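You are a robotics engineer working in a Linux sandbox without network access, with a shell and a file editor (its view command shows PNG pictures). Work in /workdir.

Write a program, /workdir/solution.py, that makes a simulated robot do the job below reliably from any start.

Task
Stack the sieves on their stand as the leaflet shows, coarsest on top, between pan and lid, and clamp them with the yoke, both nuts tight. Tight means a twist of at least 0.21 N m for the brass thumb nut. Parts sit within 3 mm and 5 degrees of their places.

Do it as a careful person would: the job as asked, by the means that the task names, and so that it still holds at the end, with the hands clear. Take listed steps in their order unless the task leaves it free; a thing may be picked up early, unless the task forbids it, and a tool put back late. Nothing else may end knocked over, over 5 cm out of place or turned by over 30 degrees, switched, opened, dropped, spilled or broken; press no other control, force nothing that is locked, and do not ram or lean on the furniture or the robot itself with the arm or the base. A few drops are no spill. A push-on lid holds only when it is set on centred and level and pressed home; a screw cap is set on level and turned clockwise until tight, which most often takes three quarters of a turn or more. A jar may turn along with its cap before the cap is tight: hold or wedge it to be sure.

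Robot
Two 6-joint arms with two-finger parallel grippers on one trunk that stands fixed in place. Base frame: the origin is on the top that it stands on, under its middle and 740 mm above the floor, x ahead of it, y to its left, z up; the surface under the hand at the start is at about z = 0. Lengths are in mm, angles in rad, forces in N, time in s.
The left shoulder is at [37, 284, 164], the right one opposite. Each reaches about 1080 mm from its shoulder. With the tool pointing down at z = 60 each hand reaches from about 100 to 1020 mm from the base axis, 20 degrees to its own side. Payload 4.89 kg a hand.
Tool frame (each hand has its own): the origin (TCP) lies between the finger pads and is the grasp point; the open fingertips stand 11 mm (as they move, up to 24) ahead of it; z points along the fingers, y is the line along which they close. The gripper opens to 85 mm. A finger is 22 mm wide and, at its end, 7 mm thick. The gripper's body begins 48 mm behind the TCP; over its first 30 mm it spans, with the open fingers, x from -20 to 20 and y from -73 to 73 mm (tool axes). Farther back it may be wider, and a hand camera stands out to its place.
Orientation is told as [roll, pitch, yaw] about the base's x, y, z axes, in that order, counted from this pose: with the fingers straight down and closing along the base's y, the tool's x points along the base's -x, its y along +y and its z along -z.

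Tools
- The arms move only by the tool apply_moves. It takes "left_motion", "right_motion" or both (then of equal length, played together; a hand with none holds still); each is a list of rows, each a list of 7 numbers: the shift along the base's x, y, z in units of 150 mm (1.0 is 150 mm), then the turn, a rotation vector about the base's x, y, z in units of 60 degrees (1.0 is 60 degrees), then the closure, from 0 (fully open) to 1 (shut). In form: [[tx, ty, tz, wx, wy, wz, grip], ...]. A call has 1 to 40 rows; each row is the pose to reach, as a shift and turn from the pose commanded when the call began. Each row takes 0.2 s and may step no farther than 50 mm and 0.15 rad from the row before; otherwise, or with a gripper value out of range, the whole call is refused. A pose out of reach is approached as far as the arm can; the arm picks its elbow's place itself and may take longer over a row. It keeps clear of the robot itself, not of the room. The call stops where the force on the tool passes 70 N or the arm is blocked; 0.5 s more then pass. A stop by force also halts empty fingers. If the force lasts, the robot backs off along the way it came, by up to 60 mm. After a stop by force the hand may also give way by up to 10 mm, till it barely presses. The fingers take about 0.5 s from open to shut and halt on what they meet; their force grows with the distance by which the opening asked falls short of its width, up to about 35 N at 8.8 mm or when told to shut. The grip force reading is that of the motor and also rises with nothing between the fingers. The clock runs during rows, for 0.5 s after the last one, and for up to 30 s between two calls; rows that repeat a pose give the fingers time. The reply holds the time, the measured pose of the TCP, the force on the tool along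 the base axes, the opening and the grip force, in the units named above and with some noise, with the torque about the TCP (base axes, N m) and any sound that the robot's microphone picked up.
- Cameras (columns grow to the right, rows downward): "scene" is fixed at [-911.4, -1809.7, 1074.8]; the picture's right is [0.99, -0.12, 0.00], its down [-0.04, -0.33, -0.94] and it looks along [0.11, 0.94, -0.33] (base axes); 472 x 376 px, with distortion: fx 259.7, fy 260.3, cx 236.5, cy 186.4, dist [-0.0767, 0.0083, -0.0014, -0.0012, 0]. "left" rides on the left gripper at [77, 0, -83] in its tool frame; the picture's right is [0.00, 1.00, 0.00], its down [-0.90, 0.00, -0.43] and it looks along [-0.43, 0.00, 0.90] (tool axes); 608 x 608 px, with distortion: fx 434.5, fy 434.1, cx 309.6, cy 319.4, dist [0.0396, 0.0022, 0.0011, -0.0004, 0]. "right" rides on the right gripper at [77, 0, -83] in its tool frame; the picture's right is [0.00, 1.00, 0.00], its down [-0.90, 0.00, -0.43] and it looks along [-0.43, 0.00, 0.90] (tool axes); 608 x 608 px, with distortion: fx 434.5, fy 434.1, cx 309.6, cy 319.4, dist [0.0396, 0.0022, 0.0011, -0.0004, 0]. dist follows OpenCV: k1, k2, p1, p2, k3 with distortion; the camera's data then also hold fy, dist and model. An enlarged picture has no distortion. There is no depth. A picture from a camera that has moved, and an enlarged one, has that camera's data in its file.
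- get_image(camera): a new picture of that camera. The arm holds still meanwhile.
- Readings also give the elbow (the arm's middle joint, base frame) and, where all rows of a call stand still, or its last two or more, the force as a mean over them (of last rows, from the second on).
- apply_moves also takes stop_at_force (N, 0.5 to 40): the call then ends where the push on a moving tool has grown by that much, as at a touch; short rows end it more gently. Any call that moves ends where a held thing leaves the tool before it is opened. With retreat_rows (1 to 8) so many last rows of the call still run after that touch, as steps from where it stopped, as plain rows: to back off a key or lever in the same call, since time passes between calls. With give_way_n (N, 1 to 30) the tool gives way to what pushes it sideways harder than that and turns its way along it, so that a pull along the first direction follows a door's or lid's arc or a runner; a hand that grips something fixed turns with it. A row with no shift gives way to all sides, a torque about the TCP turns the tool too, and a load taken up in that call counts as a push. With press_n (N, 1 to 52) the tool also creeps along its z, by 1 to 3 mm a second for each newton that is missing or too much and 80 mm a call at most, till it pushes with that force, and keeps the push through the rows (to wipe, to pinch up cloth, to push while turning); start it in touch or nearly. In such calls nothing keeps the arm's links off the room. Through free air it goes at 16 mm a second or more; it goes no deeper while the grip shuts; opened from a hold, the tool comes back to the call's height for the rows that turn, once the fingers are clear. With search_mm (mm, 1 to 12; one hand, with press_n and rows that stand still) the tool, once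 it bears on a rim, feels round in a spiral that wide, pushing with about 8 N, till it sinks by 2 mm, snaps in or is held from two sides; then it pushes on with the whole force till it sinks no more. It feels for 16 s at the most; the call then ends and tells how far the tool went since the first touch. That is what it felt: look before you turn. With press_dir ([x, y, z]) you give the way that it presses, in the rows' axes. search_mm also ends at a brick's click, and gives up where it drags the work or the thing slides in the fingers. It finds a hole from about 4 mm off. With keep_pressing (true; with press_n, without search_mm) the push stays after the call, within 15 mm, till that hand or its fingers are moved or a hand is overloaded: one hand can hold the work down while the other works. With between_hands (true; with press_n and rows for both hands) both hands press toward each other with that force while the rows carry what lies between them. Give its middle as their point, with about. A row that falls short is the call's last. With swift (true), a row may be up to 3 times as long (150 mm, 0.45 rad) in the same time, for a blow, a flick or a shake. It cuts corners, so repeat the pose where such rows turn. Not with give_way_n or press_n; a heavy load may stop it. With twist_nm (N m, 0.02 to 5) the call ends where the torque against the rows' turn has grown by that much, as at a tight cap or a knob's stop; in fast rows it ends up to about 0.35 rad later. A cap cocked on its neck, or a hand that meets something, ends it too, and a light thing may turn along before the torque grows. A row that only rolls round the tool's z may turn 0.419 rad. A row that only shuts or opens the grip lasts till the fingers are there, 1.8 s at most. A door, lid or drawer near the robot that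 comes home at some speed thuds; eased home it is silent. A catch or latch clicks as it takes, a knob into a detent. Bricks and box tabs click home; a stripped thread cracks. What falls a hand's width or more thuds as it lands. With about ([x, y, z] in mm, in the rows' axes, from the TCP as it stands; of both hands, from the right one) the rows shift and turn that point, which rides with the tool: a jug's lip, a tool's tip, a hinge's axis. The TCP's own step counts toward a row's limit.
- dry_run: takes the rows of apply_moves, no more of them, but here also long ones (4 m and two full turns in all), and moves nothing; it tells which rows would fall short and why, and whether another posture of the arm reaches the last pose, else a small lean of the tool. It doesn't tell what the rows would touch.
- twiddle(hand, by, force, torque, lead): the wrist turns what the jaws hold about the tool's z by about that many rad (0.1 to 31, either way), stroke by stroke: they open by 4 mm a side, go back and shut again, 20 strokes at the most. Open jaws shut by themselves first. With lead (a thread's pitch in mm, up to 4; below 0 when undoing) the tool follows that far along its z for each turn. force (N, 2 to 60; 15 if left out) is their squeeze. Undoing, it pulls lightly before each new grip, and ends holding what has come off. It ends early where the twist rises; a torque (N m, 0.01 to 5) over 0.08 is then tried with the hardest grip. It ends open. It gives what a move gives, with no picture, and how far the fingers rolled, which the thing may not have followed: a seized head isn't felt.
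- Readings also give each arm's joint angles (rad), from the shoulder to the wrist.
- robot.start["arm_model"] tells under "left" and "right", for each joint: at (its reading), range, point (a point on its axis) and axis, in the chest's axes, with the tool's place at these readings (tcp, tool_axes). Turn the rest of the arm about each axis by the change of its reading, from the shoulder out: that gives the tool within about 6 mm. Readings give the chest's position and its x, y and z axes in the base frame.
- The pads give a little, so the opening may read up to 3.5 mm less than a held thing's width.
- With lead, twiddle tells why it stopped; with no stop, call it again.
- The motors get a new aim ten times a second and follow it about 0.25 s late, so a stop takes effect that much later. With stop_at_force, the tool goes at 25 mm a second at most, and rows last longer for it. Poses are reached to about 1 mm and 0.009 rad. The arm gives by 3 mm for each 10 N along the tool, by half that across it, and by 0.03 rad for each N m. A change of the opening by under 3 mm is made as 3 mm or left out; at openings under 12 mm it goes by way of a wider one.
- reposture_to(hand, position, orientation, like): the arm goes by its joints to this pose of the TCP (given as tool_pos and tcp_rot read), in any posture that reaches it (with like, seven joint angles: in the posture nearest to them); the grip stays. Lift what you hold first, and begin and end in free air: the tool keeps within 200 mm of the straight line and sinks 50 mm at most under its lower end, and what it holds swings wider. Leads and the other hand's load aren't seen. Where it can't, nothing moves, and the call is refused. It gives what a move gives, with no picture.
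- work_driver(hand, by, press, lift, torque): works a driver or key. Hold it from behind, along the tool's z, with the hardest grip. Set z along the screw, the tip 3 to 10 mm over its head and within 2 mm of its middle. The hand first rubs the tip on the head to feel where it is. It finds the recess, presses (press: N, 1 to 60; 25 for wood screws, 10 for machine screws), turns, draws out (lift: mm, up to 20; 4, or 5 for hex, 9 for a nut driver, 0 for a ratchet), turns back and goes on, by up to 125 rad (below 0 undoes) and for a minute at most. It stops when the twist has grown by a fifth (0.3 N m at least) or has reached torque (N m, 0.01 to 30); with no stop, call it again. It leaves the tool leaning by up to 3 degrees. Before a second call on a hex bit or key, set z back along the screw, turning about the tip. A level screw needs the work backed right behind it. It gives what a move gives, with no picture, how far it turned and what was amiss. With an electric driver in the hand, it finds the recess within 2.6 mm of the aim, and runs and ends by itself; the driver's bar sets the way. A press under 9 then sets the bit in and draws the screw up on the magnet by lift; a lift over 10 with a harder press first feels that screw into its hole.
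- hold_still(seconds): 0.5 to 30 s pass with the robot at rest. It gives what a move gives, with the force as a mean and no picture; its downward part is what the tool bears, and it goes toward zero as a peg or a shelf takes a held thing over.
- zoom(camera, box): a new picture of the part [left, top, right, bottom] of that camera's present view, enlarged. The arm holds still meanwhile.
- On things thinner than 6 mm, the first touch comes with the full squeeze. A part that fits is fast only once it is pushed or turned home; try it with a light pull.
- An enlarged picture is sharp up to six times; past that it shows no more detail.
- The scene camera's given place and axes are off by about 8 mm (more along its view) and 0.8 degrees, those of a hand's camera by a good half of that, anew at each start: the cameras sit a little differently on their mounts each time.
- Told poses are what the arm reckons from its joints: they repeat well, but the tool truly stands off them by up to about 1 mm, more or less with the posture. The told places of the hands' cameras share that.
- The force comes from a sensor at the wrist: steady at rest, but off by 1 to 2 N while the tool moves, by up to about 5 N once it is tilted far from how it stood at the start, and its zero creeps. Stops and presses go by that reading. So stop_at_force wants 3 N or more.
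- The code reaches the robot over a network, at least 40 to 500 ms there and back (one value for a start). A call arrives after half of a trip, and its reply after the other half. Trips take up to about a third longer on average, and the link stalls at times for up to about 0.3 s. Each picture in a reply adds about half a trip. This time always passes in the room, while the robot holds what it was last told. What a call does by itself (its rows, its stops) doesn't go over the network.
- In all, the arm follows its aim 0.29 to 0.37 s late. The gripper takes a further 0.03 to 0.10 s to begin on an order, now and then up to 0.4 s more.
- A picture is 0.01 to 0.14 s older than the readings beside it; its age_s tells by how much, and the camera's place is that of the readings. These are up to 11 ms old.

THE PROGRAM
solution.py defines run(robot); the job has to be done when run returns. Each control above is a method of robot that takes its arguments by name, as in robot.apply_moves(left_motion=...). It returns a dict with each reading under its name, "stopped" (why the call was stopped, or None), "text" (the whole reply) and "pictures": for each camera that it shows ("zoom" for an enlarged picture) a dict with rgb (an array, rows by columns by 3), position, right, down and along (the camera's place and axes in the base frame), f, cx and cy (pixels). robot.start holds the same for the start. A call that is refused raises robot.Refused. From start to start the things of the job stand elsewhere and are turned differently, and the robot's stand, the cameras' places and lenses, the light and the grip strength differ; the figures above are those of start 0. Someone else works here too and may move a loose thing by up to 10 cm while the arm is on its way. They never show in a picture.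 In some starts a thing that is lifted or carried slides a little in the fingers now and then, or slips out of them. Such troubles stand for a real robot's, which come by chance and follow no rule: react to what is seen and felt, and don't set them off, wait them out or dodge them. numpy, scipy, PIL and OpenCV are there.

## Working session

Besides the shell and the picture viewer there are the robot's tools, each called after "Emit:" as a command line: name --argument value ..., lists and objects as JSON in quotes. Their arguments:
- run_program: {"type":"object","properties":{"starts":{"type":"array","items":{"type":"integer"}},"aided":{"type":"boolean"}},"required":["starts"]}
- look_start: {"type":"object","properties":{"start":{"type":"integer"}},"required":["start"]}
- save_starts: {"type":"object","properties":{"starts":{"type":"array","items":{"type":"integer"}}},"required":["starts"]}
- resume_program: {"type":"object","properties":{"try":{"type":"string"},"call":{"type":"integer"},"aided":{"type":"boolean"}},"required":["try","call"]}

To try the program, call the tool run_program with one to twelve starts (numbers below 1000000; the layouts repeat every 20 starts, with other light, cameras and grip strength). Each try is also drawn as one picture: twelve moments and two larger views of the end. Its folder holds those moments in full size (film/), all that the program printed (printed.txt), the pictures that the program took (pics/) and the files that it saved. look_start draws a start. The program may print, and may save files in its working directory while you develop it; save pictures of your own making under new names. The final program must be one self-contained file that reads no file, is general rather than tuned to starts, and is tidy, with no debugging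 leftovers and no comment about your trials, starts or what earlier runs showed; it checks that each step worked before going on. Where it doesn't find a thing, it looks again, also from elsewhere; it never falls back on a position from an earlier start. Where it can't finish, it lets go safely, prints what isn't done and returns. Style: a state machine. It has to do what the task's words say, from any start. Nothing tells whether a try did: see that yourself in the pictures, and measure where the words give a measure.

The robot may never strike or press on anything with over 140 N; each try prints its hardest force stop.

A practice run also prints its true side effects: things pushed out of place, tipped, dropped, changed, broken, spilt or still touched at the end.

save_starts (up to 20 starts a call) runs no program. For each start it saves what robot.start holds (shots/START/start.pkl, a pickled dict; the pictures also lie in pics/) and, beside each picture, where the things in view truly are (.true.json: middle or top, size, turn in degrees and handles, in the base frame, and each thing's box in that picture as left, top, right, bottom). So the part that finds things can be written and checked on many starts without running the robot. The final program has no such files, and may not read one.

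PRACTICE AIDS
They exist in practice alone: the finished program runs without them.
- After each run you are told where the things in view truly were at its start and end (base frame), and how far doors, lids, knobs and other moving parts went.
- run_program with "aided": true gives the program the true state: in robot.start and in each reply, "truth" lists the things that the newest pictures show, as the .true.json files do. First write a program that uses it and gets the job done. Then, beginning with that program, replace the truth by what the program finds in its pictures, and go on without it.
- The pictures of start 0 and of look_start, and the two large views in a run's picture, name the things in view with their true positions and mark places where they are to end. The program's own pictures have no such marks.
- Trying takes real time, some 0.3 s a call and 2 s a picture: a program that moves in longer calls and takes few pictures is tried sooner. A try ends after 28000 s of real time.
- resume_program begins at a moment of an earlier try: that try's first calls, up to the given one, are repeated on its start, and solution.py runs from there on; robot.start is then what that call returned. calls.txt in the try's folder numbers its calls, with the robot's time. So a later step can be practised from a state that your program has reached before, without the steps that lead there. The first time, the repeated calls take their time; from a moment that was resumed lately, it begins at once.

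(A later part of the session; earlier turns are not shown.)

```bash
cd /workdir && ls -la . src dev && wc -l src/*.py dev/tail.py && cat dev/build.sh && cat dev/tail.py
```

```text
.:
total 96
drwxr-xr-x  8 agent agent  4096 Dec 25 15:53 .
drwxr-xr-x 22 root  root   4096 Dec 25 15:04 ..
drwxr-xr-x  3 agent agent  4096 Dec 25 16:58 dev
drwxr-xr-x  2 agent agent  4096 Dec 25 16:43 pics
drwxr-xr-x 26 agent agent  4096 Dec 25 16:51 runs
drwxr-xr-x 22 agent agent  4096 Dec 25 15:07 shots
-rw-r--r--  1 agent agent 63763 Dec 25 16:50 solution.py
drwxr-xr-x  2 agent agent  4096 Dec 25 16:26 src
drwxr-xr-x  3 agent agent  4096 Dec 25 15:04 start0

dev:
total 132
drwxr-xr-x 3 agent agent 4096 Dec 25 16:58 .
drwxr-xr-x 8 agent agent 4096 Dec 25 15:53 ..
-rw-r--r-- 1 agent agent 1452 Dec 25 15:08 base.py
-rwxr-xr-x 1 agent agent  193 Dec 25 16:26 build.sh
-rw-r--r-- 1 agent agent 3165 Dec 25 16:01 cal.pkl
-rw-r--r-- 1 agent agent 1223 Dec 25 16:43 cl.py
-rw-r--r-- 1 agent agent  176 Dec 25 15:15 e0r.npy
-rw-r--r-- 1 agent agent 2115 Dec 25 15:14 geo.py
-rw-r--r-- 1 agent agent 1433 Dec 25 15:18 h.py
-rw-r--r-- 1 agent agent  918 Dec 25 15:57 load.py
-rw-r--r-- 1 agent agent  500 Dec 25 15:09 mont.py
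-rw-r--r-- 1 agent agent  758 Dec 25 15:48 show.py
-rw-r--r-- 1 agent agent 1175 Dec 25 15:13 sift.py
drwxr-xr-x 2 agent agent 4096 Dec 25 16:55 src_v1
-rw-r--r-- 1 agent agent  379 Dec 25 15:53 t1.py
-rw-r--r-- 1 agent agent  619 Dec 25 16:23 t10.py
-rw-r--r-- 1 agent agent  885 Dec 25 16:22 t11.py
-rw-r--r-- 1 agent agent 1343 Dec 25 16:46 t12.py
-rw-r--r-- 1 agent agent 1776 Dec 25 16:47 t13.py
-rw-r--r-- 1 agent agent 1144 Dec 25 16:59 t14.py
-rw-r--r-- 1 agent agent  697 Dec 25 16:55 t15.py
-rw-r--r-- 1 agent agent  966 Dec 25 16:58 t16.py
-rw-r--r-- 1 agent agent  809 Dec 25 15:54 t2.py
-rw-r--r-- 1 agent agent  608 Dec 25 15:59 t3.py
-rw-r--r-- 1 agent agent  841 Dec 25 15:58 t4.py
-rw-r--r-- 1 agent agent 2727 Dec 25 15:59 t5.py
-rw-r--r-- 1 agent agent 1543 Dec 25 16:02 t6.py
-rw-r--r-- 1 agent agent  980 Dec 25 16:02 t7.py
-rw-r--r-- 1 agent agent  723 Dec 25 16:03 t8.py
-rw-r--r-- 1 agent agent 1303 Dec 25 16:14 t9.py
-rw-r--r-- 1 agent agent 3925 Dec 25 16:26 tail.py
-rw-r--r-- 1 agent agent 2718 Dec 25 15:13 v0.py
-rw-r--r-- 1 agent agent 1131 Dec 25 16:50 x_seat.py

src:
total 76
drwxr-xr-x 2 agent agent  4096 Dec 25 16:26 .
drwxr-xr-x 8 agent agent  4096 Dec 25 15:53 ..
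-rw-r--r-- 1 agent agent  3215 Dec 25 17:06 a_geom.py
-rw-r--r-- 1 agent agent  3812 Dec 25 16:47 b_view.py
-rw-r--r-- 1 agent agent  7716 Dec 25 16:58 c_fit.py
-rw-r--r-- 1 agent agent  7822 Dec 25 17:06 d_parts.py
-rw-r--r-- 1 agent agent  6613 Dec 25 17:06 e_sight.py
-rw-r--r-- 1 agent agent 10311 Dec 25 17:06 f_hand.py
-rw-r--r-- 1 agent agent 23050 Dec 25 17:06 g_job.py
  107 src/a_geom.py
   72 src/b_view.py
  157 src/c_fit.py
  175 src/d_parts.py
  133 src/e_sight.py
  234 src/f_hand.py
  487 src/g_job.py
   60 dev/tail.py
 1425 total
#!/bin/sh
cd /workdir; cat src/[a-z]_*.py > solution.py
[ "$1" = final ] || cat dev/tail.py $1 >> solution.py
python3 -c "import ast;ast.parse(open('solution.py').read())" && wc -l solution.py


# ======== development wrapper
import pickle as _pk, io as _io, sys as _sys, traceback as _tb, time as _tm, builtins as _bi
_LOG = []; _TXT = []; _TRUTH = {}; _CLK = [0]
def log(*a):
    _TXT.append(f"{_CLK[0]:6.1f} #{len(_LOG)} " + " ".join(str(np.round(x, 2)) if isinstance(x, (np.ndarray, float, np.floating)) else str(x) for x in a))
def print(*a):
    log("PRINT", *a); _bi.print(f"{_CLK[0]:.0f}s", *[str(x)[:110] for x in a])
class _Proxy:
    def __init__(s, r): s.r = r; s.start = r.start; s.Refused = r.Refused
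    def __getattr__(s, n):
        def call(**k):
            rep = getattr(s.r, n)(**k); _CLK[0] = rep.get("clock", _CLK[0])
            keep = dict(rep); keep["pictures"] = {c: {**p, "rgb": cv2.imencode(".png", p["rgb"])[1]} for c, p in rep.get("pictures", {}).items()}
            _LOG.append((n, k, keep))
            if rep.get("truth") and n not in ("dry_run",): _TRUTH["now"] = rep["truth"]
            if n in ("twiddle",) or rep.get("stopped") or "search_mm" in k:
                h = k.get("hand") or ("left" if "left_motion" in k else "right")
                log("  ", n, {a: b for a, b in k.items() if "motion" not in a}, rep.get("stopped"), rep.get(h + "_tool_pos"), "F", rep.get(h + "_force"), "w", rep.get(h + "_width"),
                    [l for l in rep["text"].split("\n") if not l.startswith(("left", "right", "chest", "clock", "stopped"))])
            return rep
        return call
def _truth(name):
    key = "nut" if "nut" in name else name
    return [(t["centre"], t["yaw"], t["tilt"]) for t in _TRUTH.get("now", []) if key in t["name"] and "leaflet" not in t["name"]]
def _desc(p): return "None" if p is None else f"{np.round(p.p, 1)} yaw {np.degrees(p.yaw):.1f} tilt {np.degrees(p.tilt):.1f}"
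def _wrap(name):
    f = getattr(Job, name)
    def g(s, *a):
        part = s.parts[min(s.done, 9)]; t = _tm.process_time()
        try:
            return f(s, *a)
        finally:
            x = ""
            if name in ("find", "read_label", "approach"): x = _desc(part.pose)
            if name == "calibrate": x = [(np.round(h.mount * [1, 1, 1, 1e3, 1e3, 1e3], 1).tolist(), _desc(h.stand)) for h in s.hands], _truth("stand"), [p.name for p in s.parts if not p.pose]
            if name == "choose_grip" and s.plan: x = f"{s.plan.key} cost {s.plan.cost:.1f} seat {getattr(s.plan,'to_seat',None)}"
            if name in ("grip", "carry", "aim") and s.held: x = f"held {np.round(s.held.p - s.plan.grip.inverse().p, 1)} {np.round(np.degrees(rotvec(s.held.R @ s.plan.grip.R)), 1)} at {_desc(s.hand.pose @ s.held)} w {s.hand.width}" + (f" off {np.round(s.offset,2)}" if name == "aim" else "")
            log(name.upper(), part.name, x, "T", _truth(part.name), f"cpu {_tm.process_time() - t:.1f}")
    g.__name__ = name
    setattr(Job, name, g)
for _n in "survey calibrate find read_label choose_grip approach grip carry aim seat inspect set_aside recover run_down tighten finish".split(): _wrap(_n)
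def _spy(name, fmt):
    f = globals()[name]
    def g(*a):
        r = f(*a); log("    ." + name, fmt(r, *a)); return r
    globals()[name] = g
_spy("sight_held", lambda r, v, p, t, h: None if r is None else f"{np.round(r.p - h.p, 2)} {np.round(np.degrees(rotvec(r.R @ h.R.T)), 1)}")
_spy("sight_base", lambda r, v, n, *a: None if r is None else f"{np.round(r.p - n.p, 2)} {np.degrees(wrap(r.yaw - n.yaw)):.2f}")
_spy("sight_rod", lambda r, v, n, *a: None if r is None else np.round(r - n, 2))
_spy("solve_mount", lambda r, *a: f"{np.round(r[0] * [1,1,1,1e3,1e3,1e3], 1)} miss {r[2]:.2f}")
_spy("sight_label", lambda r, *a: _desc(r))
def run(robot):
    try:
        if "_EXPERIMENT" in globals(): _EXPERIMENT(_Proxy(robot))
        else: Job(_Proxy(robot)).run()
    except Exception:
        print(_tb.format_exc()[-100:]); log(_tb.format_exc())
    open("log.txt", "w").write("\n".join(_TXT) + "\n"); _pk.dump(dict(start=robot.start, calls=_LOG), open("calls.pkl", "wb"))
```

```bash
cd /workdir && cat src/a_geom.py src/b_view.py src/c_fit.py
```

```text
"""Stacks the pan, the sieves and the lid on the sieve stand and clamps them with the yoke and its two nuts.

Lengths are in mm and angles in rad. A part's own frame has its origin in the middle of its underside, z up;
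x points at a sieve's label, along the yoke, and out of the stand's front.
"""
from dataclasses import dataclass
from operator import itemgetter

import cv2
import numpy as np
from scipy.ndimage import gaussian_filter1d
from scipy.optimize import least_squares
from scipy.spatial.transform import Rotation

rad = np.radians
UP = np.array([0.0, 0.0, 1.0])


# ---------------------------------------------------------------- geometry

def turn(vector):
    return cv2.Rodrigues(np.asarray(vector, float))[0]


def rotvec(matrix):
    return Rotation.from_matrix(matrix).as_rotvec()


def wrap(angle):
    return (angle + np.pi) % (2 * np.pi) - np.pi


def heading(angle):
    return np.array([np.cos(angle), np.sin(angle), 0.0])


def apart(a, b):
    """The distance between points as seen from above."""
    return np.linalg.norm((a - b)[..., :2], axis=-1)


def ring_points(radius, z, count=24):
    return np.array([radius * heading(a) + z * UP for a in np.linspace(0, 2 * np.pi, count, endpoint=False)])


class Pose:
    """A place p and axes R (as columns)."""

    def __init__(self, p=(0, 0, 0), R=None):
        self.p = np.array(p, float)
        self.R = np.eye(3) if R is None else R

    @staticmethod
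    def level(p, yaw=0.0):
        return Pose(p, turn(yaw * UP))

    def __matmul__(self, other):
        return Pose(self(other.p), self.R @ other.R)

    def __call__(self, points):
        return np.asarray(points) @ self.R.T + self.p

    def inverse(self):
        return Pose(-self.p @ self.R, self.R.T)

    def shifted(self, by):
        return Pose(self.p + by, self.R)

    def nudged(self, step):
        """Shifted by step[:3] and turned about its origin by step[3:], both along its own axes."""
        return self @ Pose(step[:3], turn(step[3:]))

    @property
    def yaw(self):
        return np.arctan2(self.R[1, 0] - self.R[0, 1], self.R[0, 0] + self.R[1, 1])

    @property
    def tilt(self):
        return np.arccos(np.clip(self.R[2, 2], -1, 1))


def angle_between(a, b):
    """How far one pose is turned from the other."""
    return np.arccos(np.clip((np.trace(a.R.T @ b.R) - 1) / 2, -1, 1))


FINGERS_DOWN = np.diag([-1.0, 1.0, -1.0])


def fingertip(width):
    """How far the fingertips stand ahead of the TCP at this opening."""
    return 11 + 57.15 * (np.sqrt(1 - (width / 114.3 - 0.1028) ** 2) - 0.767)


def finger_boxes(width):
    """Boxes (low corner, high corner; tool frame) round both fingers and their links."""
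    tip, half = fingertip(width), width / 2
    one = [((-11, half, tip - 10), (11, half + 8, tip)),
           ((-11, half, tip - 40), (11, half + 16, tip - 10)),
           ((-20, half, tip - 72), (20, half + 24, tip - 38)),
           ((-20, half, -78), (20, min(half + 62, 75), tip - 52))]
    other = [((lo[0], -hi[1], lo[2]), (hi[0], -lo[1], hi[2])) for lo, hi in one]
    return np.array(one + other, float)


def corners(box):
    return np.array([[x, y, z] for x in box[:, 0] for y in box[:, 1] for z in box[:, 2]])


# ---------------------------------------------------------------- pictures

class View:
    """One picture of a hand camera: undistorted, white-balanced, and with the camera's mount error allowed for."""

    def __init__(self, picture, tool, width, mount):
        self.focal = picture["f"]
        self.lens = np.array([[self.focal, 0, picture["cx"]], [0, picture.get("fy", self.focal), picture["cy"]], [0, 0, 1]])
        rgb = picture["rgb"].astype(np.float32) + 1
        light = rgb.mean(2, keepdims=True)
        self.image = rgb / (np.median((rgb / light)[::4, ::4].reshape(-1, 3), 0) * np.median(light))
        self.clear = np.zeros(rgb.shape[:2], np.uint8)
        self.clear[4:-4, 4:-4] = 1
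        if "dist" in picture:
            maps = cv2.initUndistortRectifyMap(self.lens, np.array(picture["dist"], float), None, self.lens,
                                               self.clear.shape[::-1], cv2.CV_32FC1)
            self.image = cv2.remap(self.image, *maps, cv2.INTER_CUBIC, borderMode=cv2.BORDER_REPLICATE)
            self.clear &= cv2.remap(self.clear, *maps, cv2.INTER_NEAREST)
        u, _, vt = np.linalg.svd(np.array([picture["right"], picture["down"], picture["along"]], float).T)
        self.told = Pose(picture["position"], u @ vt)
        self.camera = self.told.nudged(mount)
        self.filtered = {}
        for box in finger_boxes(width):
            self.hide(tool(corners(box)))

    def project(self, points):
        matrix = self.camera.R @ self.lens.T
        rays = points.reshape(-1, 3) @ matrix - self.camera.p @ matrix
        return (rays[:, :2] / np.maximum(rays[:, 2:], 5.0)).reshape(points.shape[:-1] + (2,))

    def within(self, points):
        """Which of these points fall inside the picture."""
        pixels = self.project(points)
        return ((pixels > 0) & (pixels < self.clear.shape[::-1])).all(-1)

    def hide(self, points):
        """Leaves what lies behind the convex hull of these points out of all measurements."""
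        hull = cv2.convexHull(np.clip(self.project(points), -20000, 20000).astype(np.int32))
        cv2.fillConvexPoly(self.clear, hull, 0)
        cv2.polylines(self.clear, [hull], True, 0, 8)
        self.filtered = {}

    def colours(self, points, blur=0.7, fill=0):
        """The colours at these points (grey of middle brightness is 1, 1, 1); NaN where they can't be seen.

        Dark gaps of up to fill pixels in radius, as between the wires of a mesh, are closed first.
        """
        if (blur, fill) not in self.filtered:
            disc = cv2.getStructuringElement(cv2.MORPH_ELLIPSE, (2 * fill + 1, 2 * fill + 1))
            image = cv2.GaussianBlur(cv2.morphologyEx(self.image, cv2.MORPH_CLOSE, disc), (0, 0), blur)
            image[self.clear == 0] = np.nan
            self.filtered[blur, fill] = image
        count = points.size // 3
        pixels = np.zeros((count // 1024 + 1, 1024, 2), np.float32)
        pixels.reshape(-1, 2)[:count] = self.project(points.reshape(-1, 3))
        values = cv2.remap(self.filtered[blur, fill], pixels, None, cv2.INTER_LINEAR, borderMode=cv2.BORDER_REPLICATE)
        return values.reshape(-1, 3)[:count].reshape(points.shape)

    def shade(self, points, blur=0.7):
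        """Hue (degrees), saturation and brightness of what is seen at these points; NaN if most are hidden."""
        colours = self.colours(points, blur)
        colours = colours[np.isfinite(colours[:, 0])]
        if len(colours) < len(points) / 3:
            return np.nan, np.nan, np.nan
        colour = np.median(colours, 0)
        across = colour @ np.exp(1j * rad([0, 120, 240])) / 1.5
        return np.degrees(np.angle(across)), abs(across) / colour.mean(), colour.mean()

    def pixel_size(self, point):
        return np.linalg.norm(point - self.camera.p) / self.focal


# ---------------------------------------------------------------- outlines and their fit to pictures

class Outline:
    """Samples of a thing's upright walls. A wall that faces the camera is bounded by its foot, any other by its top.

    A top or foot of NaN is no edge; a foot of None is the top again. tint weighs red, green and blue so that the sum
    rises from the background to the thing, and reverse tells how much an edge of the opposite sense still counts.
    gap is the width of the dark openings in a mesh that the outline borders on.
    """

    def __init__(self, rows):
        self.rows = rows
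        self.xy, self.normal, self.top, self.foot = rows[:, :2], rows[:, 2:5], rows[:, 5], rows[:, 6]
        self.tint, self.reverse, self.gap = rows[:, 7:10], rows[:, 10], rows[:, 11].max()

    def __add__(self, other):
        return Outline(np.vstack([self.rows, other.rows]))

    @staticmethod
    def walls(xy, normal, top, foot, tint, reverse=0.0, gap=0.0):
        rest = [0, top, top if foot is None else foot, *tint, reverse, gap]
        return Outline(np.hstack([xy, normal, np.tile(rest, (len(xy), 1))]))

    @staticmethod
    def circle(radius, *edge, at=(0, 0), count=72, **kind):
        """A negative radius makes a bore."""
        out = ring_points(1, 0, count)[:, :2]
        return Outline.walls(at + abs(radius) * out, np.sign(radius) * out, *edge, **kind)

    @staticmethod
    def rectangle(size, *edge):
        xy, normal = [], []
        for out in np.array([[1, 0], [-1, 0], [0, 1], [0, -1]]):
            side = np.abs(out[::-1])
            length = side @ size - 8
            for along in np.linspace(-length / 2, length / 2, int(length / 4) + 2):
                xy.append(out * size / 2 + along * side)
                normal.append(out)
        return Outline.walls(np.array(xy), np.array(normal), *edge)

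    def edge(self, eye):
        """The boundary as seen from eye, and which samples have one; in the thing's frame, for one eye or many."""
        facing = eye[..., :2] @ self.normal[:, :2].T > (self.xy * self.normal[:, :2]).sum(1)
        z = np.where(facing, self.foot, self.top)
        points = np.concatenate([np.broadcast_to(self.xy, z.shape + (2,)), np.nan_to_num(z)[..., None]], -1)
        return points, np.isfinite(z)


def scan(view, outline, R, places, step):
    """How well the outline, turned by R, agrees with the picture at each of these places (1 at best)."""
    scores = []
    out = outline.normal @ R.T * step * 0.7
    pixel = view.pixel_size(places.mean(0))
    filters = max(0.7, round(0.7 * step / pixel) / 2), round(outline.gap / 2 / pixel)
    for chunk in np.array_split(places, len(places) // 500 + 1):
        points, valid = outline.edge((view.camera.p - chunk) @ R)
        points = (points.reshape(-1, 3) @ R.T).reshape(points.shape) + chunk[:, None]
        rise = np.einsum("pnc,nc->pn", view.colours(points - out, *filters) - view.colours(points + out, *filters), outline.tint)
        seen = valid & np.isfinite(rise)
        vote = np.tanh(np.nan_to_num(rise) / 2)
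        vote = np.where(vote < 0, vote * (0.5 - 2 * outline.reverse), vote) * seen
        scores.append(vote.sum(1) / np.maximum(seen.sum(1), 0.45 * valid.sum(1) + 1))
    return np.concatenate(scores)


def grid(centre, reach, step):
    xs, ys = (np.arange(-(r // step), r // step + 1) * step for r in np.broadcast_to(reach, 2))
    return centre + np.stack(np.meshgrid(xs, ys, [0.0]), -1).reshape(-1, 3)


def best_places(view, outline, places, step, count):
    """The best few of these places for a round outline, each well apart from the others."""
    places = places[view.within(places)]
    if len(places):
        scores = scan(view, Outline(outline.rows[::3]), np.eye(3), places, step)
        for _ in range(count):
            if scores.max() > 0.15:
                best = places[scores.argmax()]
                yield best
                scores[np.linalg.norm(places - best, axis=1) < 6 * step] = 0


def best_yaw(view, outline, place):
    yaws = rad(np.arange(90, 270, 4))
    return max(yaws, key=lambda yaw: scan(view, outline, turn(yaw * UP), place[None], 5)[0])


def match_edges(view, outline, pose, reach):
    """Looks for the edge within reach of each sample.

    Returns the samples (thing's frame), the pixels found for them, the edge's normals in the picture,
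    and how many samples were in sight.
    """
    points, valid = outline.edge(pose.inverse()(view.camera.p))
    pixel = view.pixel_size(pose(points.mean(0)))
    step = max(pixel / 3, reach / 20)
    offsets = np.arange(-round(reach / step) - 5, round(reach / step) + 6) * step
    along = np.cross(UP, outline.normal)
    lines = points + offsets[:, None, None] * outline.normal
    fill = round(outline.gap / 2 / pixel)
    colours = np.mean([view.colours(pose(lines + k * pixel * along), fill=fill) for k in (-1, 0, 1)], 0)
    rise = ((colours[:-4] - colours[4:]) * outline.tint).sum(-1)
    rise = np.maximum(rise, -outline.reverse * rise)
    offsets = offsets[2:-2]
    seen = valid & np.isfinite(rise[len(rise) // 2])
    rise = gaussian_filter1d(rise, 1.0, axis=0, radius=2)
    peaks = (rise[1:-1] >= rise[:-2]) & (rise[1:-1] > rise[2:]) & (rise[1:-1] > 0.3)
    merit = np.where(peaks, rise[1:-1], 0) * np.exp(-0.5 * (offsets[1:-1, None] / reach) ** 2)
    found = np.flatnonzero(seen & (merit.max(0) > 0))
    best = merit.argmax(0)[found] + 1
    before, peak, after = (rise[best + k, found] for k in (-1, 0, 1))
    offset = offsets[best] + step * 0.5 * (before - after) / np.minimum(before - 2 * peak + after, -1e-9)
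    hits = points[found] + offset[:, None] * outline.normal[found]
    pixels = view.project(pose(hits))
    tangent = view.project(pose(hits + 0.2 * along[found])) - pixels
    normals = np.stack([tangent[:, 1], -tangent[:, 0]], 1) / np.linalg.norm(tangent, axis=1)[:, None]
    return points[found], pixels, normals, seen.sum()


def fit(view, outline, pose, slack, reach, pivot=None):
    """Pulls the outline onto the picture's edges.

    slack is how far the pose may well be off along and about the axes of pivot (its own, if none is given).
    Returns the pose and the share of the samples in sight that lie on an edge.
    """
    pivot = pivot or pose
    spread = np.diag(slack)[:, np.flatnonzero(slack)]
    unit = np.eye(spread.shape[1])
    pixel = view.pixel_size(pose.p)

    def posed(x):
        return pivot.nudged(spread @ x) @ pivot.inverse() @ pose

    x = np.zeros(len(unit))
    for now in np.maximum([reach, reach / 2, reach / 4, 0], 1.5 * pixel):
        points, pixels, normals, in_sight = match_edges(view, outline, posed(x), now)
        if len(points) < 8:
            return pose, 0.0
        errors, *moved = (((view.project(posed(at)(points)) - pixels) * normals).sum(1) for at in (x, *(x + 0.01 * unit)))
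        slopes = (np.array(moved) - errors).T / 0.01
        step = np.zeros(len(unit))
        for _ in range(6):
            weighted = slopes.T / (1 + ((errors + slopes @ step) * pixel / (0.35 * now)) ** 2)
            step = -np.linalg.solve(weighted @ slopes + unit, weighted @ errors + x)
        x = x + step
    agreeing = (np.abs(errors + slopes @ step) < 0.6 + (0.15 + 0.05 * outline.gap) / pixel).sum()
    return posed(x), agreeing / max(in_sight, 0.3 * np.isfinite(outline.rows[:, 5:7]).mean(1).sum())


def home_in(view, outline, pose, reach, step):
    """The pose shifted sideways, by up to reach, to where the outline agrees best with the picture."""
    for reach, step in ((reach, step), (1.7 * step, step / 3)):
        places = grid(pose.p, reach, step)
        pose = Pose(places[scan(view, outline, pose.R, places, step).argmax()], pose.R)
    return pose
```

```bash
cd /workdir && cat src/d_parts.py src/e_sight.py src/f_hand.py
```

```text
# ---------------------------------------------------------------- the things of the job

def tint(hue, gain):
    """Weights of red, green and blue that pick out this hue (degrees) from any grey."""
    return gain * np.cos(rad(hue - np.array([0, 120, 240]))) / 1.5


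LIGHT = np.full(3, 5.0)
STEEL_ON_TEAL = np.array([12.0, 0.0, 0.0])

RIM, BORE, WALL_HEIGHT, PITCH = 53.0, 50.5, 35.0, 27.0
LABEL_HALF_ANGLE = 25
BASE_SIZE, BASE_TOP, RING_TOP = np.array([139.4, 199.4]), 23.0, 28.4
ROD_SPAN, ROD_TOP, THREAD_PITCH = 72.0, 225.0, 1.25
RODS = np.array([[0, ROD_SPAN, 0], [0, -ROD_SPAN, 0]])

BASE = Outline.rectangle(BASE_SIZE, 21.0, 5.5, tint(183, 40))
RING = Outline.circle(57, RING_TOP, None, STEEL_ON_TEAL) + Outline.circle(-51, RING_TOP, None, STEEL_ON_TEAL)
ROD_FACE = Outline.circle(3, 0, None, 4 * LIGHT, 0.9, count=48)
ROD_TIP = ROD_FACE + Outline.circle(4, -1, None, 4 * LIGHT, 0.7, count=48)
ROD_ON_BASE = Outline.circle(4, -1, None, -tint(183, 30))


class Part:
    """A loose thing of the job; seat is its place in the stand's frame, pose where it was last seen."""

    labelled = False
    on_rods = False     # whether it is slipped over the rods
    agreement = 0.5     # share of its outline that has to show
    grain = 4.0         # step of the search for it
    rest = 4.0          # height of its underside on the tray
    entry = 8.0         # how far above its landing it begins to enter
    thread = 0.0        # how far above its seat it lands
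    spins = rad(np.arange(0, 360, 12))

    def __init__(self, name, hue, seat, outline):
        self.name, self.hue, self.seat, self.outline = name, hue, seat, outline
        self.mark = outline
        self.pose = None
        self.tries, self.grips_tried = 0, []
        self.on_thread = False

    def hull(self):
        return np.vstack([ring_points(self.radius, z, 32) for z in np.linspace(0, self.height, 4)])

    def has_colour(self, view, pose):
        hue, saturation, _ = view.shade(pose(self.skin))
        if self.hue is None:
            return saturation < 0.075
        return saturation > 0.07 and abs(wrap(rad(hue - self.hue))) < rad(14)

    def grips(self):
        """Poses of the tool in the part's frame, each with its cost."""
        for yaw, lean, cost in self.leans:
            R = turn(rad(yaw) * UP) @ FINGERS_DOWN @ turn([0, rad(lean), 0])
            tips = np.array([[x, 0, fingertip(self.width)] for x in (-11, 11)]) @ R.T
            pinch = R @ [-lean / 10, 0, 17]
            yield Pose(self.pinch - [pinch[0], pinch[1], tips[:, 2].min()], R), cost


class Dish(Part):
    """The pan or a sieve, pinched by its wall."""

    radius, height, top, width, opening = RIM, WALL_HEIGHT, WALL_HEIGHT, 4.0, 20.0
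    pinch = np.array([51.3, 0, 17.0])
    leans = [(yaw, lean, cost) for yaw in (90, -90) for lean, cost in ((0, 0), (15, 6))]
    skin = ring_points(51.8, WALL_HEIGHT - 1)

    def has_dark_rim(self, view, pose):
        return view.shade(pose(self.skin))[2] < 0.83 * view.shade(pose(ring_points(20, 10)), 3)[2]

    def has_coarse_mesh(self, view, pose):
        floor = pose(grid([0, 0, 10], 18, 3.3))
        ripple = np.abs(view.colours(floor).sum(1) / view.colours(floor, max(2, round(2 / view.pixel_size(pose.p)))).sum(1) - 1)
        return (ripple > 0.05).sum() > 0.4 * np.isfinite(ripple).sum()


class Pan(Dish):
    def __init__(self, seat):
        rim = Outline.circle(RIM, WALL_HEIGHT, None, LIGHT, 0.5) + Outline.circle(-BORE, WALL_HEIGHT, None, LIGHT, 0.5)
        super().__init__("pan", None, seat, rim)

    def has_colour(self, view, pose):
        bare_floor = view.shade(pose(ring_points(20, 10)))[1] < 0.06 and not self.has_coarse_mesh(view, pose)
        return super().has_colour(view, pose) and bare_floor and not self.has_dark_rim(view, pose)


class Sieve(Dish):
    labelled = True

    def __init__(self, name, hue, seat):
        super().__init__(name, hue, seat, Outline.circle(RIM, WALL_HEIGHT, 8.0, tint(hue, 18))
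                         + Outline.circle(-BORE, WALL_HEIGHT, 10.0, tint(hue, 18)))


class BlackSieve(Dish):
    labelled = True
    agreement = 0.3

    def __init__(self, seat):
        mesh = Outline.circle(-50.3, WALL_HEIGHT, 10.0, -LIGHT, gap=4.5)
        sheen = Outline.circle(RIM, np.nan, WALL_HEIGHT, 3 * LIGHT) + Outline.circle(-BORE, np.nan, WALL_HEIGHT, 3 * LIGHT)
        super().__init__("black sieve", None, seat, mesh + sheen)
        self.mark = sheen + Outline.circle(-44, 22, 12, -2 * LIGHT)

    def has_colour(self, view, pose):
        if view.pixel_size(pose.p) < 0.8:
            return super().has_colour(view, pose) and self.has_coarse_mesh(view, pose)
        wall, mesh = view.colours(pose(self.skin)).sum(1), view.colours(pose(ring_points(24, 16)), 3).sum(1)
        dark_all_round = (wall < 0.92 * mesh).sum() > 0.75 * np.isfinite(wall + mesh).sum()
        return super().has_colour(view, pose) and self.has_dark_rim(view, pose) and dark_all_round


class Lid(Part):
    radius, height, top, width, opening = RIM, 37.0, 11.0, 18.0, 43.0
    agreement = 0.62
    pinch = np.array([0, 0, 15.5])
    leans = [(0, 0, 0), (0, 15, 6)]
    skin = ring_points(40, 11)

    def __init__(self, seat):
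        super().__init__("lid", None, seat, Outline.circle(52.6, 11, None, LIGHT, 0.6) + Outline.circle(9, 35, 11, -LIGHT, count=36))

    def has_colour(self, view, pose):
        dark_knob = view.shade(pose(ring_points(4, 37)))[2] < 0.85 * view.shade(pose(self.skin))[2]
        return super().has_colour(view, pose) and dark_knob

    def hull(self):
        return np.vstack([ring_points(RIM, 0, 32), ring_points(RIM, 11, 32), ring_points(9, 24, 8), ring_points(9, 37, 8)])


class Yoke(Part):
    radius, height, top, width, opening = 92.0, 12.0, 12.0, 36.0, 50.0
    on_rods = True
    rest, entry = 11.0, 29.0
    spins = [0, np.pi]
    pinch = np.array([0, 0, 1.2])
    leans = [(0, lean, abs(lean - 25) / 5) for lean in (0, 12, 25, 33, 40, 46)]
    skin = np.array([[x, y, 12.0] for x in (-85, -55, -35, -18, 18, 35, 55, 85) for y in (-11, 11)])

    def __init__(self, seat):
        orange = tint(24, 14)
        bore = Outline.circle(-10.3, 12, None, orange, count=32)
        holes = [Outline.circle(-4.55, 12, None, orange, at=(x, 0), count=32) for x in (-ROD_SPAN, ROD_SPAN)]
        super().__init__("yoke", 24, seat, sum(holes, bore + Outline.rectangle(np.array([180.0, 36.0]), 12, 0, orange)))
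        self.mark = bore

    def hull(self):
        return np.array([[x, y, z] for x in range(-90, 91, 10) for y in (-18, 18) for z in (0, 12)], float)


class Nut(Part):
    radius, height, top, width, opening = 14.0, 16.0, 16.0, 27.7, 43.0
    on_rods = True
    grain, entry, thread = 2.5, 9.7, 7.3
    pinch = np.array([0, 0, 7.5])
    leans = [(0, 0, 0), (0, 12, 6), (0, 22, 10), (0, 35, 16), (0, 50, 22)]
    skin = ring_points(8.7, 16)

    def __init__(self, name, seat):
        brass = tint(108, 30)       # tells brass from the orange yoke as well as from grey
        face = Outline.circle(13.0, 16, np.nan, brass, count=48) + Outline.circle(-4.33, 16, None, brass, count=32)
        super().__init__(name, 43, seat, face + Outline.circle(13.6, np.nan, 6.2, brass, count=48))


def make_parts():
    """The parts in the leaflet's order: the sieves go from 0.09 mm (blue) up to 2 mm (black), labels to the front."""
    levels = [Pose([0, 0, BASE_TOP + i * PITCH]) for i in range(7)]
    yoke = Pose.level(levels[6].p + 11 * UP, np.pi / 2)
    return [Pan(levels[0]), Sieve("blue sieve", 221, levels[1]), Sieve("green sieve", 127, levels[2]),
            Sieve("yellow sieve", 45, levels[3]), Sieve("red sieve", 2, levels[4]), BlackSieve(levels[5]),
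            Lid(levels[6]), Yoke(yoke),
            Nut("first nut", Pose(yoke.p + 12 * UP + RODS[0])), Nut("second nut", Pose(yoke.p + 12 * UP + RODS[1]))]


# ---------------------------------------------------------------- finding things in pictures

WORK_AREA = np.array([370.0, 0.0, 0.0]), (260, 620)     # middle and reach of the table in front of the robot
score = itemgetter(0)


def sight_stand(view):
    """The stand with its ring in sight anywhere in the picture, or None."""
    for place in best_places(view, RING, grid(*WORK_AREA, 5), 5, 6):
        pose = sight_base(view, Pose.level(place, best_yaw(view, BASE, place)), 10)
        if pose:
            return pose
    return None


def sight_base(view, near, reach):
    """The stand by its teal base, within reach of near; or None."""
    pose, share = fit(view, BASE, home_in(view, BASE, near, reach, 3) if reach else near, [5, 5, 0, 0, 0, 0.1], 4)
    return pose if share > 0.4 else None


def sight_rod(view, mark, near, reach):
    """The middle of the rod's tip within reach of near, or None."""
    pose, share = fit(view, mark + ROD_FACE, home_in(view, mark, Pose(near), reach, 0.6), [1, 1, 0, 0, 0, 0], 0.3)
    return pose.p if share > 0.3 else None


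def likely_poses(view, part, places):
    """Rough poses, at these places, of things with the part's shape and colour."""
    for place in best_places(view, part.mark, places, part.grain, 8):
        pose = Pose.level(place, best_yaw(view, part.outline, place) if isinstance(part, Yoke) else 0.0)
        pose = home_in(view, part.outline, pose, 3 * part.grain, 2.5)
        if part.has_colour(view, pose):
            yield pose


def sight_part(view, part, near, reach):
    """The part within reach of the point near, or None."""
    found = [(0, None)]
    for rough in likely_poses(view, part, grid(near, reach, part.grain)):
        pose, share = measure(view, part, rough)
        if share > part.agreement and part.has_colour(view, pose):
            found.append((share, pose))
    return max(found, key=score)[1]


def measure(view, part, near):
    """The part's pose, taken as level unless it plainly isn't, and its share of agreeing samples."""
    spin = 0.1 * isinstance(part, Yoke)
    large = np.linalg.norm(near.p - view.camera.p) < 14 * part.radius
    level, level_share = fit(view, part.outline, Pose.level(near.p, near.yaw), [3, 3, 5 * large, 0, 0, spin], 2.5)
    if large:
        tilted, tilted_share = fit(view, part.outline, near, [3, 3, 5, 0.15, 0.15, spin], 4)
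        if tilted.tilt > rad(2.5) and tilted_share > 1.2 * level_share:
            return tilted, tilted_share
    return level, level_share


def fit_sideways(view, part, near):
    return fit(view, part.outline, near, [2, 2, 0, 0, 0, 0.02 * isinstance(part, Yoke)], 2)


def sight_held(view, part, tool, held):
    """The part's pose in the tool's frame, or None. It counts as still at held unless it has plainly slid or swung."""
    pads, expected = tool @ Pose([0, 0, 16]), tool @ held
    slides = np.array([[x, 0, z] for x in np.arange(-9, 9.1, 1.5) for z in np.arange(-4.5, 12.1, 1.5)]) @ tool.R.T
    guesses = []
    for swing in rad(np.arange(-15, 16, 5)):
        pose = pads.nudged([0, 0, 0, 0, swing, 0]) @ pads.inverse() @ expected
        scores = scan(view, part.outline, pose.R, pose.p + slides, 1.8)
        guesses.append((scores.max() - 0.2 * abs(swing), pose.shifted(slides[scores.argmax()])))
    spin = 0.02 * isinstance(part, Yoke)
    swung, swung_share = fit(view, part.outline, max(guesses, key=score)[1], [2, 0.3, 3, 0, 0.1, spin], 2.5, pads)
    slid, slid_share = fit(view, part.outline, Pose(swung.p, expected.R), [2, 0.3, 3, 0, 0, spin], 2, pads)
    still, still_share = fit_sideways(view, part, expected)
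    plainly_swung = np.arccos(min(1, swung.R[:, 2] @ expected.R[:, 2])) > rad(1.5)
    share, pose = max((still_share * (1.4 if np.linalg.norm(still.p - expected.p) < 1.3 else 0.8), still),
                      (slid_share, slid), (swung_share / 1.15 * plainly_swung, swung), key=score)
    return tool.inverse() @ pose if share > 0.6 * part.agreement else None


def sight_nut_height(view, nut, seat):
    """How far the nut on its rod stands above seat, or None."""
    heights = np.arange(-3, 18, 0.7)
    rough = heights[scan(view, nut.outline, np.eye(3), seat + heights[:, None] * UP, 1.2).argmax()]
    pose, share = fit(view, nut.outline, Pose(seat + rough * UP), [0.05, 1, 2, 0, 0, 0], 1.5,
                      Pose.level(seat + rough * UP, np.arctan2(*(view.camera.p - seat)[1::-1])))
    return pose.p[2] - seat[2] if share > 0.35 else None


def sight_label(view, pose):
    """The sieve's pose with x turned to its label, or None if no end of the label shows."""
    wall = np.stack([ring_points(RIM + 0.2, z, 360) for z in np.linspace(17, 26, 7)])
    eye = pose.inverse()(view.camera.p)
    facing = (wall[0, :, :2] @ eye[:2] / RIM - RIM) / eye[2] > 0.1
    white = np.where(facing, view.colours(pose(wall)).min(-1).mean(0), np.nan)
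    best, best_score = None, 0.3
    for middle in range(360):
        inside = white[(middle + np.arange(-LABEL_HALF_ANGLE, LABEL_HALF_ANGLE + 1)) % 360]
        steps = []
        for side in (-1, 1):
            end = middle + side * LABEL_HALF_ANGLE
            label, bare = (white[(end + way * side * np.arange(1, 4)) % 360].mean() for way in (-1, 1))
            if np.isfinite(label + bare) and np.isfinite(inside).sum() > 15:
                lift = min(label, 1.5 * np.nanmedian(inside) - 0.5 * bare) - bare
                steps.append(lift / bare + 0.1 * (label - bare))
        if steps and min(steps) > 0.3 and sum(steps) > best_score:
            best, best_score = middle, sum(steps)
    return None if best is None else pose @ Pose.level([0, 0, 0], rad(best))


def solve_mount(sightings, stand):
    """The camera's mount error and the stand's pose that best explain sightings of known points of the stand.

    Each sighting is (told camera, the point as seen in the camera's frame, the point in the stand's frame, the weight
    of its distance). Also returns the largest miss.
    """
    slack = np.array([4, 4, 4, 0.006, 0.006, 0.006, 20, 20, 0.02])

    def misses(x):
        pose = Pose.level(stand.p + [x[6], x[7], 0], stand.yaw + x[8])
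        rows = []
        for told, seen, point, weight in sightings:
            due = told.nudged(x[:6]).inverse()(pose(point))
            far, due_far = np.linalg.norm(seen), np.linalg.norm(due)
            rows.append([*(seen * due_far / far - due), weight * (far - due_far)])
        return np.ravel(rows), pose

    x = least_squares(lambda x: np.r_[misses(x * slack)[0] / 0.4, x], np.zeros(9), method="lm").x * slack
    miss, pose = misses(x)
    return x[:6], pose, np.abs(miss).max()


# ---------------------------------------------------------------- a hand

SAFE_HEIGHT = 295.0     # with the TCP this high, the hand and its load pass over the rods
WIDE_OPEN = 85.0
WRIST_RANGE = rad(163)
BODY_BOXES = np.array([((-20, -75, -78), (20, 75, -48)),            # gripper body
                       ((40, -24, -142), (102, 24, -58)),           # camera
                       ((-62, -35, -142), (0, 35, -70)),            # block opposite the camera
                       ((-48, -48, -300), (48, 48, -78))], float)   # wrist


class Setback(Exception):
    """A step didn't work as meant."""


def upright(p, yaw):
    """The tool's pose at p with the fingers straight down."""
    return Pose(p, turn(yaw * UP) @ FINGERS_DOWN)


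def yaw_and_lean(tool):
    attitude = Pose(R=tool.R @ FINGERS_DOWN)
    return attitude.yaw, rotvec(turn(-attitude.yaw * UP) @ attitude.R)


def raised(pose, height):
    return Pose([pose.p[0], pose.p[1], max(pose.p[2], height)], pose.R)


def clearance(tool, width, points):
    """The least gap between the hand and these points."""
    local = tool.inverse()(points[apart(points, tool.p) < 260])[:, None]
    boxes = np.vstack([finger_boxes(width), BODY_BOXES])
    gaps = np.maximum(np.maximum(boxes[:, 0] - local, local - boxes[:, 1]), 0)
    return np.sqrt(np.min((gaps ** 2).sum(-1), initial=1e4))


class Hand:
    """One arm with its gripper and camera."""

    def __init__(self, robot, name):
        self.robot, self.name = robot, name
        self.base = np.array(robot.start["arm_model"][name]["point"][0], float) * [1, 1, 0]
        self.side = np.sign(self.base[1])
        self.opening = WIDE_OPEN
        self.mount = np.zeros(6)    # how the camera sits off its told place
        self.calibrated = False
        self.stand = None           # the stand's pose as this arm reckons it
        self.pose = self.width = self.stopped = None
        self.note(robot.start)
        first = self.view(robot.start["pictures"][name])
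        self.eye = self.pose.inverse() @ first.told
        self.lens, self.picture_size = first.lens, len(first.image)

    def note(self, reply):
        turned = Rotation.from_euler("xyz", reply[self.name + "_tcp_rot"]).as_matrix()
        self.pose = Pose(reply[self.name + "_tool_pos"], turned @ FINGERS_DOWN)
        self.width = reply[self.name + "_width"]
        self.stopped = reply.get("stopped")
        return reply

    # ---- moving

    def bearing(self, tool):
        """The direction from the arm's base to the wrist, and their distance."""
        x, y, _ = tool([0, 0, -242]) - self.base
        return np.arctan2(y, x), np.hypot(x, y)

    def wrist_turn(self, tool):
        return wrap(yaw_and_lean(tool)[0] - self.bearing(tool)[0])

    def rows(self, goals, step, turn_step):
        """Rows of apply_moves, less the grip, that lead through these poses without winding the wrist past its ends."""
        def unfold(tool):
            return np.r_[tool.p, self.bearing(tool)[0] + self.wrist_turn(tool), yaw_and_lean(tool)[1]]

        rows, here, last = [], unfold(self.pose), np.zeros(3)
        for there in map(unfold, goals):
            way = there - here
            angle = abs(way[3]) + np.linalg.norm(way[4:])
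            count = int(max(np.linalg.norm(way[:3]) / step, angle / turn_step)) + 1
            for at in here + way * np.arange(1, count + 1)[:, None] / count:
                vector = rotvec(turn(at[3] * UP) @ turn(at[4:]) @ FINGERS_DOWN @ self.pose.R.T)
                long_way = vector * (1 - 2 * np.pi / max(np.linalg.norm(vector), 1e-6))
                last = min((vector, long_way), key=lambda v: np.linalg.norm(v - last))
                rows.append(np.r_[(at[:3] - self.pose.p) / 150, last / rad(60)])
            here = there
        return rows

    def motion(self, rows):
        return {self.name + "_motion": [[*map(float, row), 1 - self.opening / WIDE_OPEN] for row in rows]}

    def can_reach(self, *goals):
        return "every row is in reach" in self.robot.dry_run(**self.motion(self.rows(goals, 400, 1.2)))["text"]

    def play(self, rows, **options):
        self.note(self.robot.apply_moves(**self.motion(rows), **options))

    def move(self, goal, step=40):
        """Goes to goal through free air."""
        for _ in range(3):
            rows = self.rows([goal], step, 0.14)
            self.play(rows[:40])
            if self.stopped:
                raise Setback(f"the move was {self.stopped}")
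            if len(rows) <= 40:
                break
        if np.linalg.norm(self.pose.p - goal.p) > 8:
            raise Setback(f"the {self.name} hand fell short")

    def rise(self, step=40):
        if self.pose.p[2] < SAFE_HEIGHT - 10:
            self.move(raised(self.pose, SAFE_HEIGHT), step)

    def travel(self, goal, step=40):
        """Goes up, across and down to goal."""
        self.rise(step)
        self.move(raised(goal, SAFE_HEIGHT), step)
        if goal.p[2] < SAFE_HEIGHT:
            self.move(goal, step)

    def settle(self, goal, tolerance):
        """Moves to goal, and corrects till it is there to within tolerance sideways."""
        for _ in range(6):
            self.move(goal, 20)
            if max(apart(self.pose.p, goal.p), 45 * angle_between(self.pose, goal)) < tolerance:
                break

    def lower(self, to, force, step=3.0):
        """Goes straight down to this height, or till it touches; tells whether it did."""
        depth = self.pose.p[2] - to
        count = int(np.clip(depth / step + 1, 1, 40))
        self.play([[0, 0, -depth * i / count / 150, 0, 0, 0] for i in range(1, count + 1)], stop_at_force=force)
        return bool(self.stopped)

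    def feel_in(self):
        """Presses down and feels round till what the hand holds slips onto its rod."""
        self.play([np.zeros(6)], press_n=8, press_dir=[0, 0, -1], search_mm=4)

    def set_opening(self, opening):
        self.opening = opening
        self.play([np.zeros(6)])

    def screw(self, by, torque):
        """Turns the nut between the fingers on; tells how far they rolled and whether the torque was reached."""
        reply = self.note(self.robot.twiddle(hand=self.name, by=float(by), force=20, torque=torque, lead=THREAD_PITCH))
        return abs(float(reply["fingers rolled"])), "rose to the torque" in (self.stopped or "")

    def park(self):
        goal = upright(self.base + [340, 60 * self.side, 380], 0)
        if np.linalg.norm(self.pose.p - goal.p) > 20:
            self.travel(goal)

    # ---- looking

    def camera(self, tool):
        return tool @ self.eye.nudged(self.mount)

    def view(self, picture):
        return View(picture, self.pose, self.width, self.mount)

    def look(self):
        return self.view(self.robot.get_image(camera=self.name)["pictures"][self.name])

    def zoom(self, point, radius):
        """An enlarged picture of what lies within radius of point."""
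        ray = self.lens @ self.camera(self.pose).inverse()(point)
        half = int(np.clip(1.15 * radius * self.lens[0, 0] / ray[2], 50, self.picture_size / 2 - 1))
        u, v = np.clip(ray[:2] / ray[2], half, self.picture_size - half - 1).astype(int).tolist()
        reply = self.robot.zoom(camera=self.name, box=[u - half, v - half, u + half, v + half])
        return self.view(reply["pictures"]["zoom"])

    def close_up(self, part, place):
        return self.zoom(place + part.height / 2 * UP, part.radius + 18)

    def camera_over(self, point, yaw, height):
        """The upright pose, with the TCP at this height, that puts the camera straight over point."""
        offset = self.camera(upright([0, 0, 0], yaw)).p
        return upright([point[0] - offset[0], point[1] - offset[1], height], yaw)

    def face(self, point, side, distance):
        """Brings the camera over point, that far toward side, or as nearly so as the arm can; tells whether it could."""
        self.opening = WIDE_OPEN
        for near, swing, skew in ((1, 0, 0), (1, 0.4, 0), (1, -0.4, 0), (1, 0, 0.45), (1, 0, -0.45),
                                  (0.5, 0, 0), (0.2, 1.2, 0), (0.2, -1.2, 0)):
            eye = point + near * distance * heading(side + swing)
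            goal = self.camera_over(eye, side + swing + skew + np.pi, SAFE_HEIGHT)
            if abs(self.wrist_turn(goal)) < WRIST_RANGE and self.can_reach(raised(self.pose, SAFE_HEIGHT), goal):
                self.travel(goal)
                return True
        return False


# ---------------------------------------------------------------- choosing a grip

@dataclass
class Plan:
    """How a hand takes a part and where it puts it.

    grip is the tool's pose in the part's frame turned by pick; that frame ends up at its goal turned by place.
    The goal is the part's seat, or else a spare pose on a tray.
    """

    cost: float
    hand: Hand
    grip: Pose
    pick: Pose
    place: Pose
    spare: Pose


def pose_cost(hand, tool, width, obstacles, leaflet):
    """How awkward this pose of the tool is; infinite if the hand doesn't fit there."""
    gap, wrist = clearance(tool, width, obstacles), abs(hand.wrist_turn(tool))
    lowest = min(tool(corners(box))[:, 2].min() for box in BODY_BOXES)
    if gap < 1.5 or wrist > WRIST_RANGE or lowest < 15:
        return np.inf
    cramped = max(0, min(262, 725 - 1.7 * tool([0, 0, -242])[2]) - hand.bearing(tool)[1])
    return 60 / (min(gap, 25) + 2) + 0.7 * wrist ** 2 + cramped / 2 + max(0, 15 - clearance(tool, width, leaflet))


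def plans(hand, part, spare, obstacles, leaflet):
    """The ways for this hand to bring the part to its seat, or to the spare pose if one is given."""
    spins = [Pose.level([0, 0, 0], spin) for spin in part.spins]
    for grip, grip_cost in part.grips():
        picks, places = ([pose_cost(hand, pose @ spin @ grip, part.opening, obstacles, leaflet) for spin in spins]
                         for pose in (part.pose, spare or hand.stand @ part.seat))
        for i, spin in enumerate(spins):
            j = i if part.labelled else int(np.argmin(places))
            tried = sum(max(0, 10 - 12 * angle_between(part.pose @ spin @ grip, old)) for old in part.grips_tried)
            if grip_cost + picks[i] + places[j] < 55:
                yield Plan(grip_cost + picks[i] + places[j] + tried, hand, grip, spin, spins[j], spare)
```

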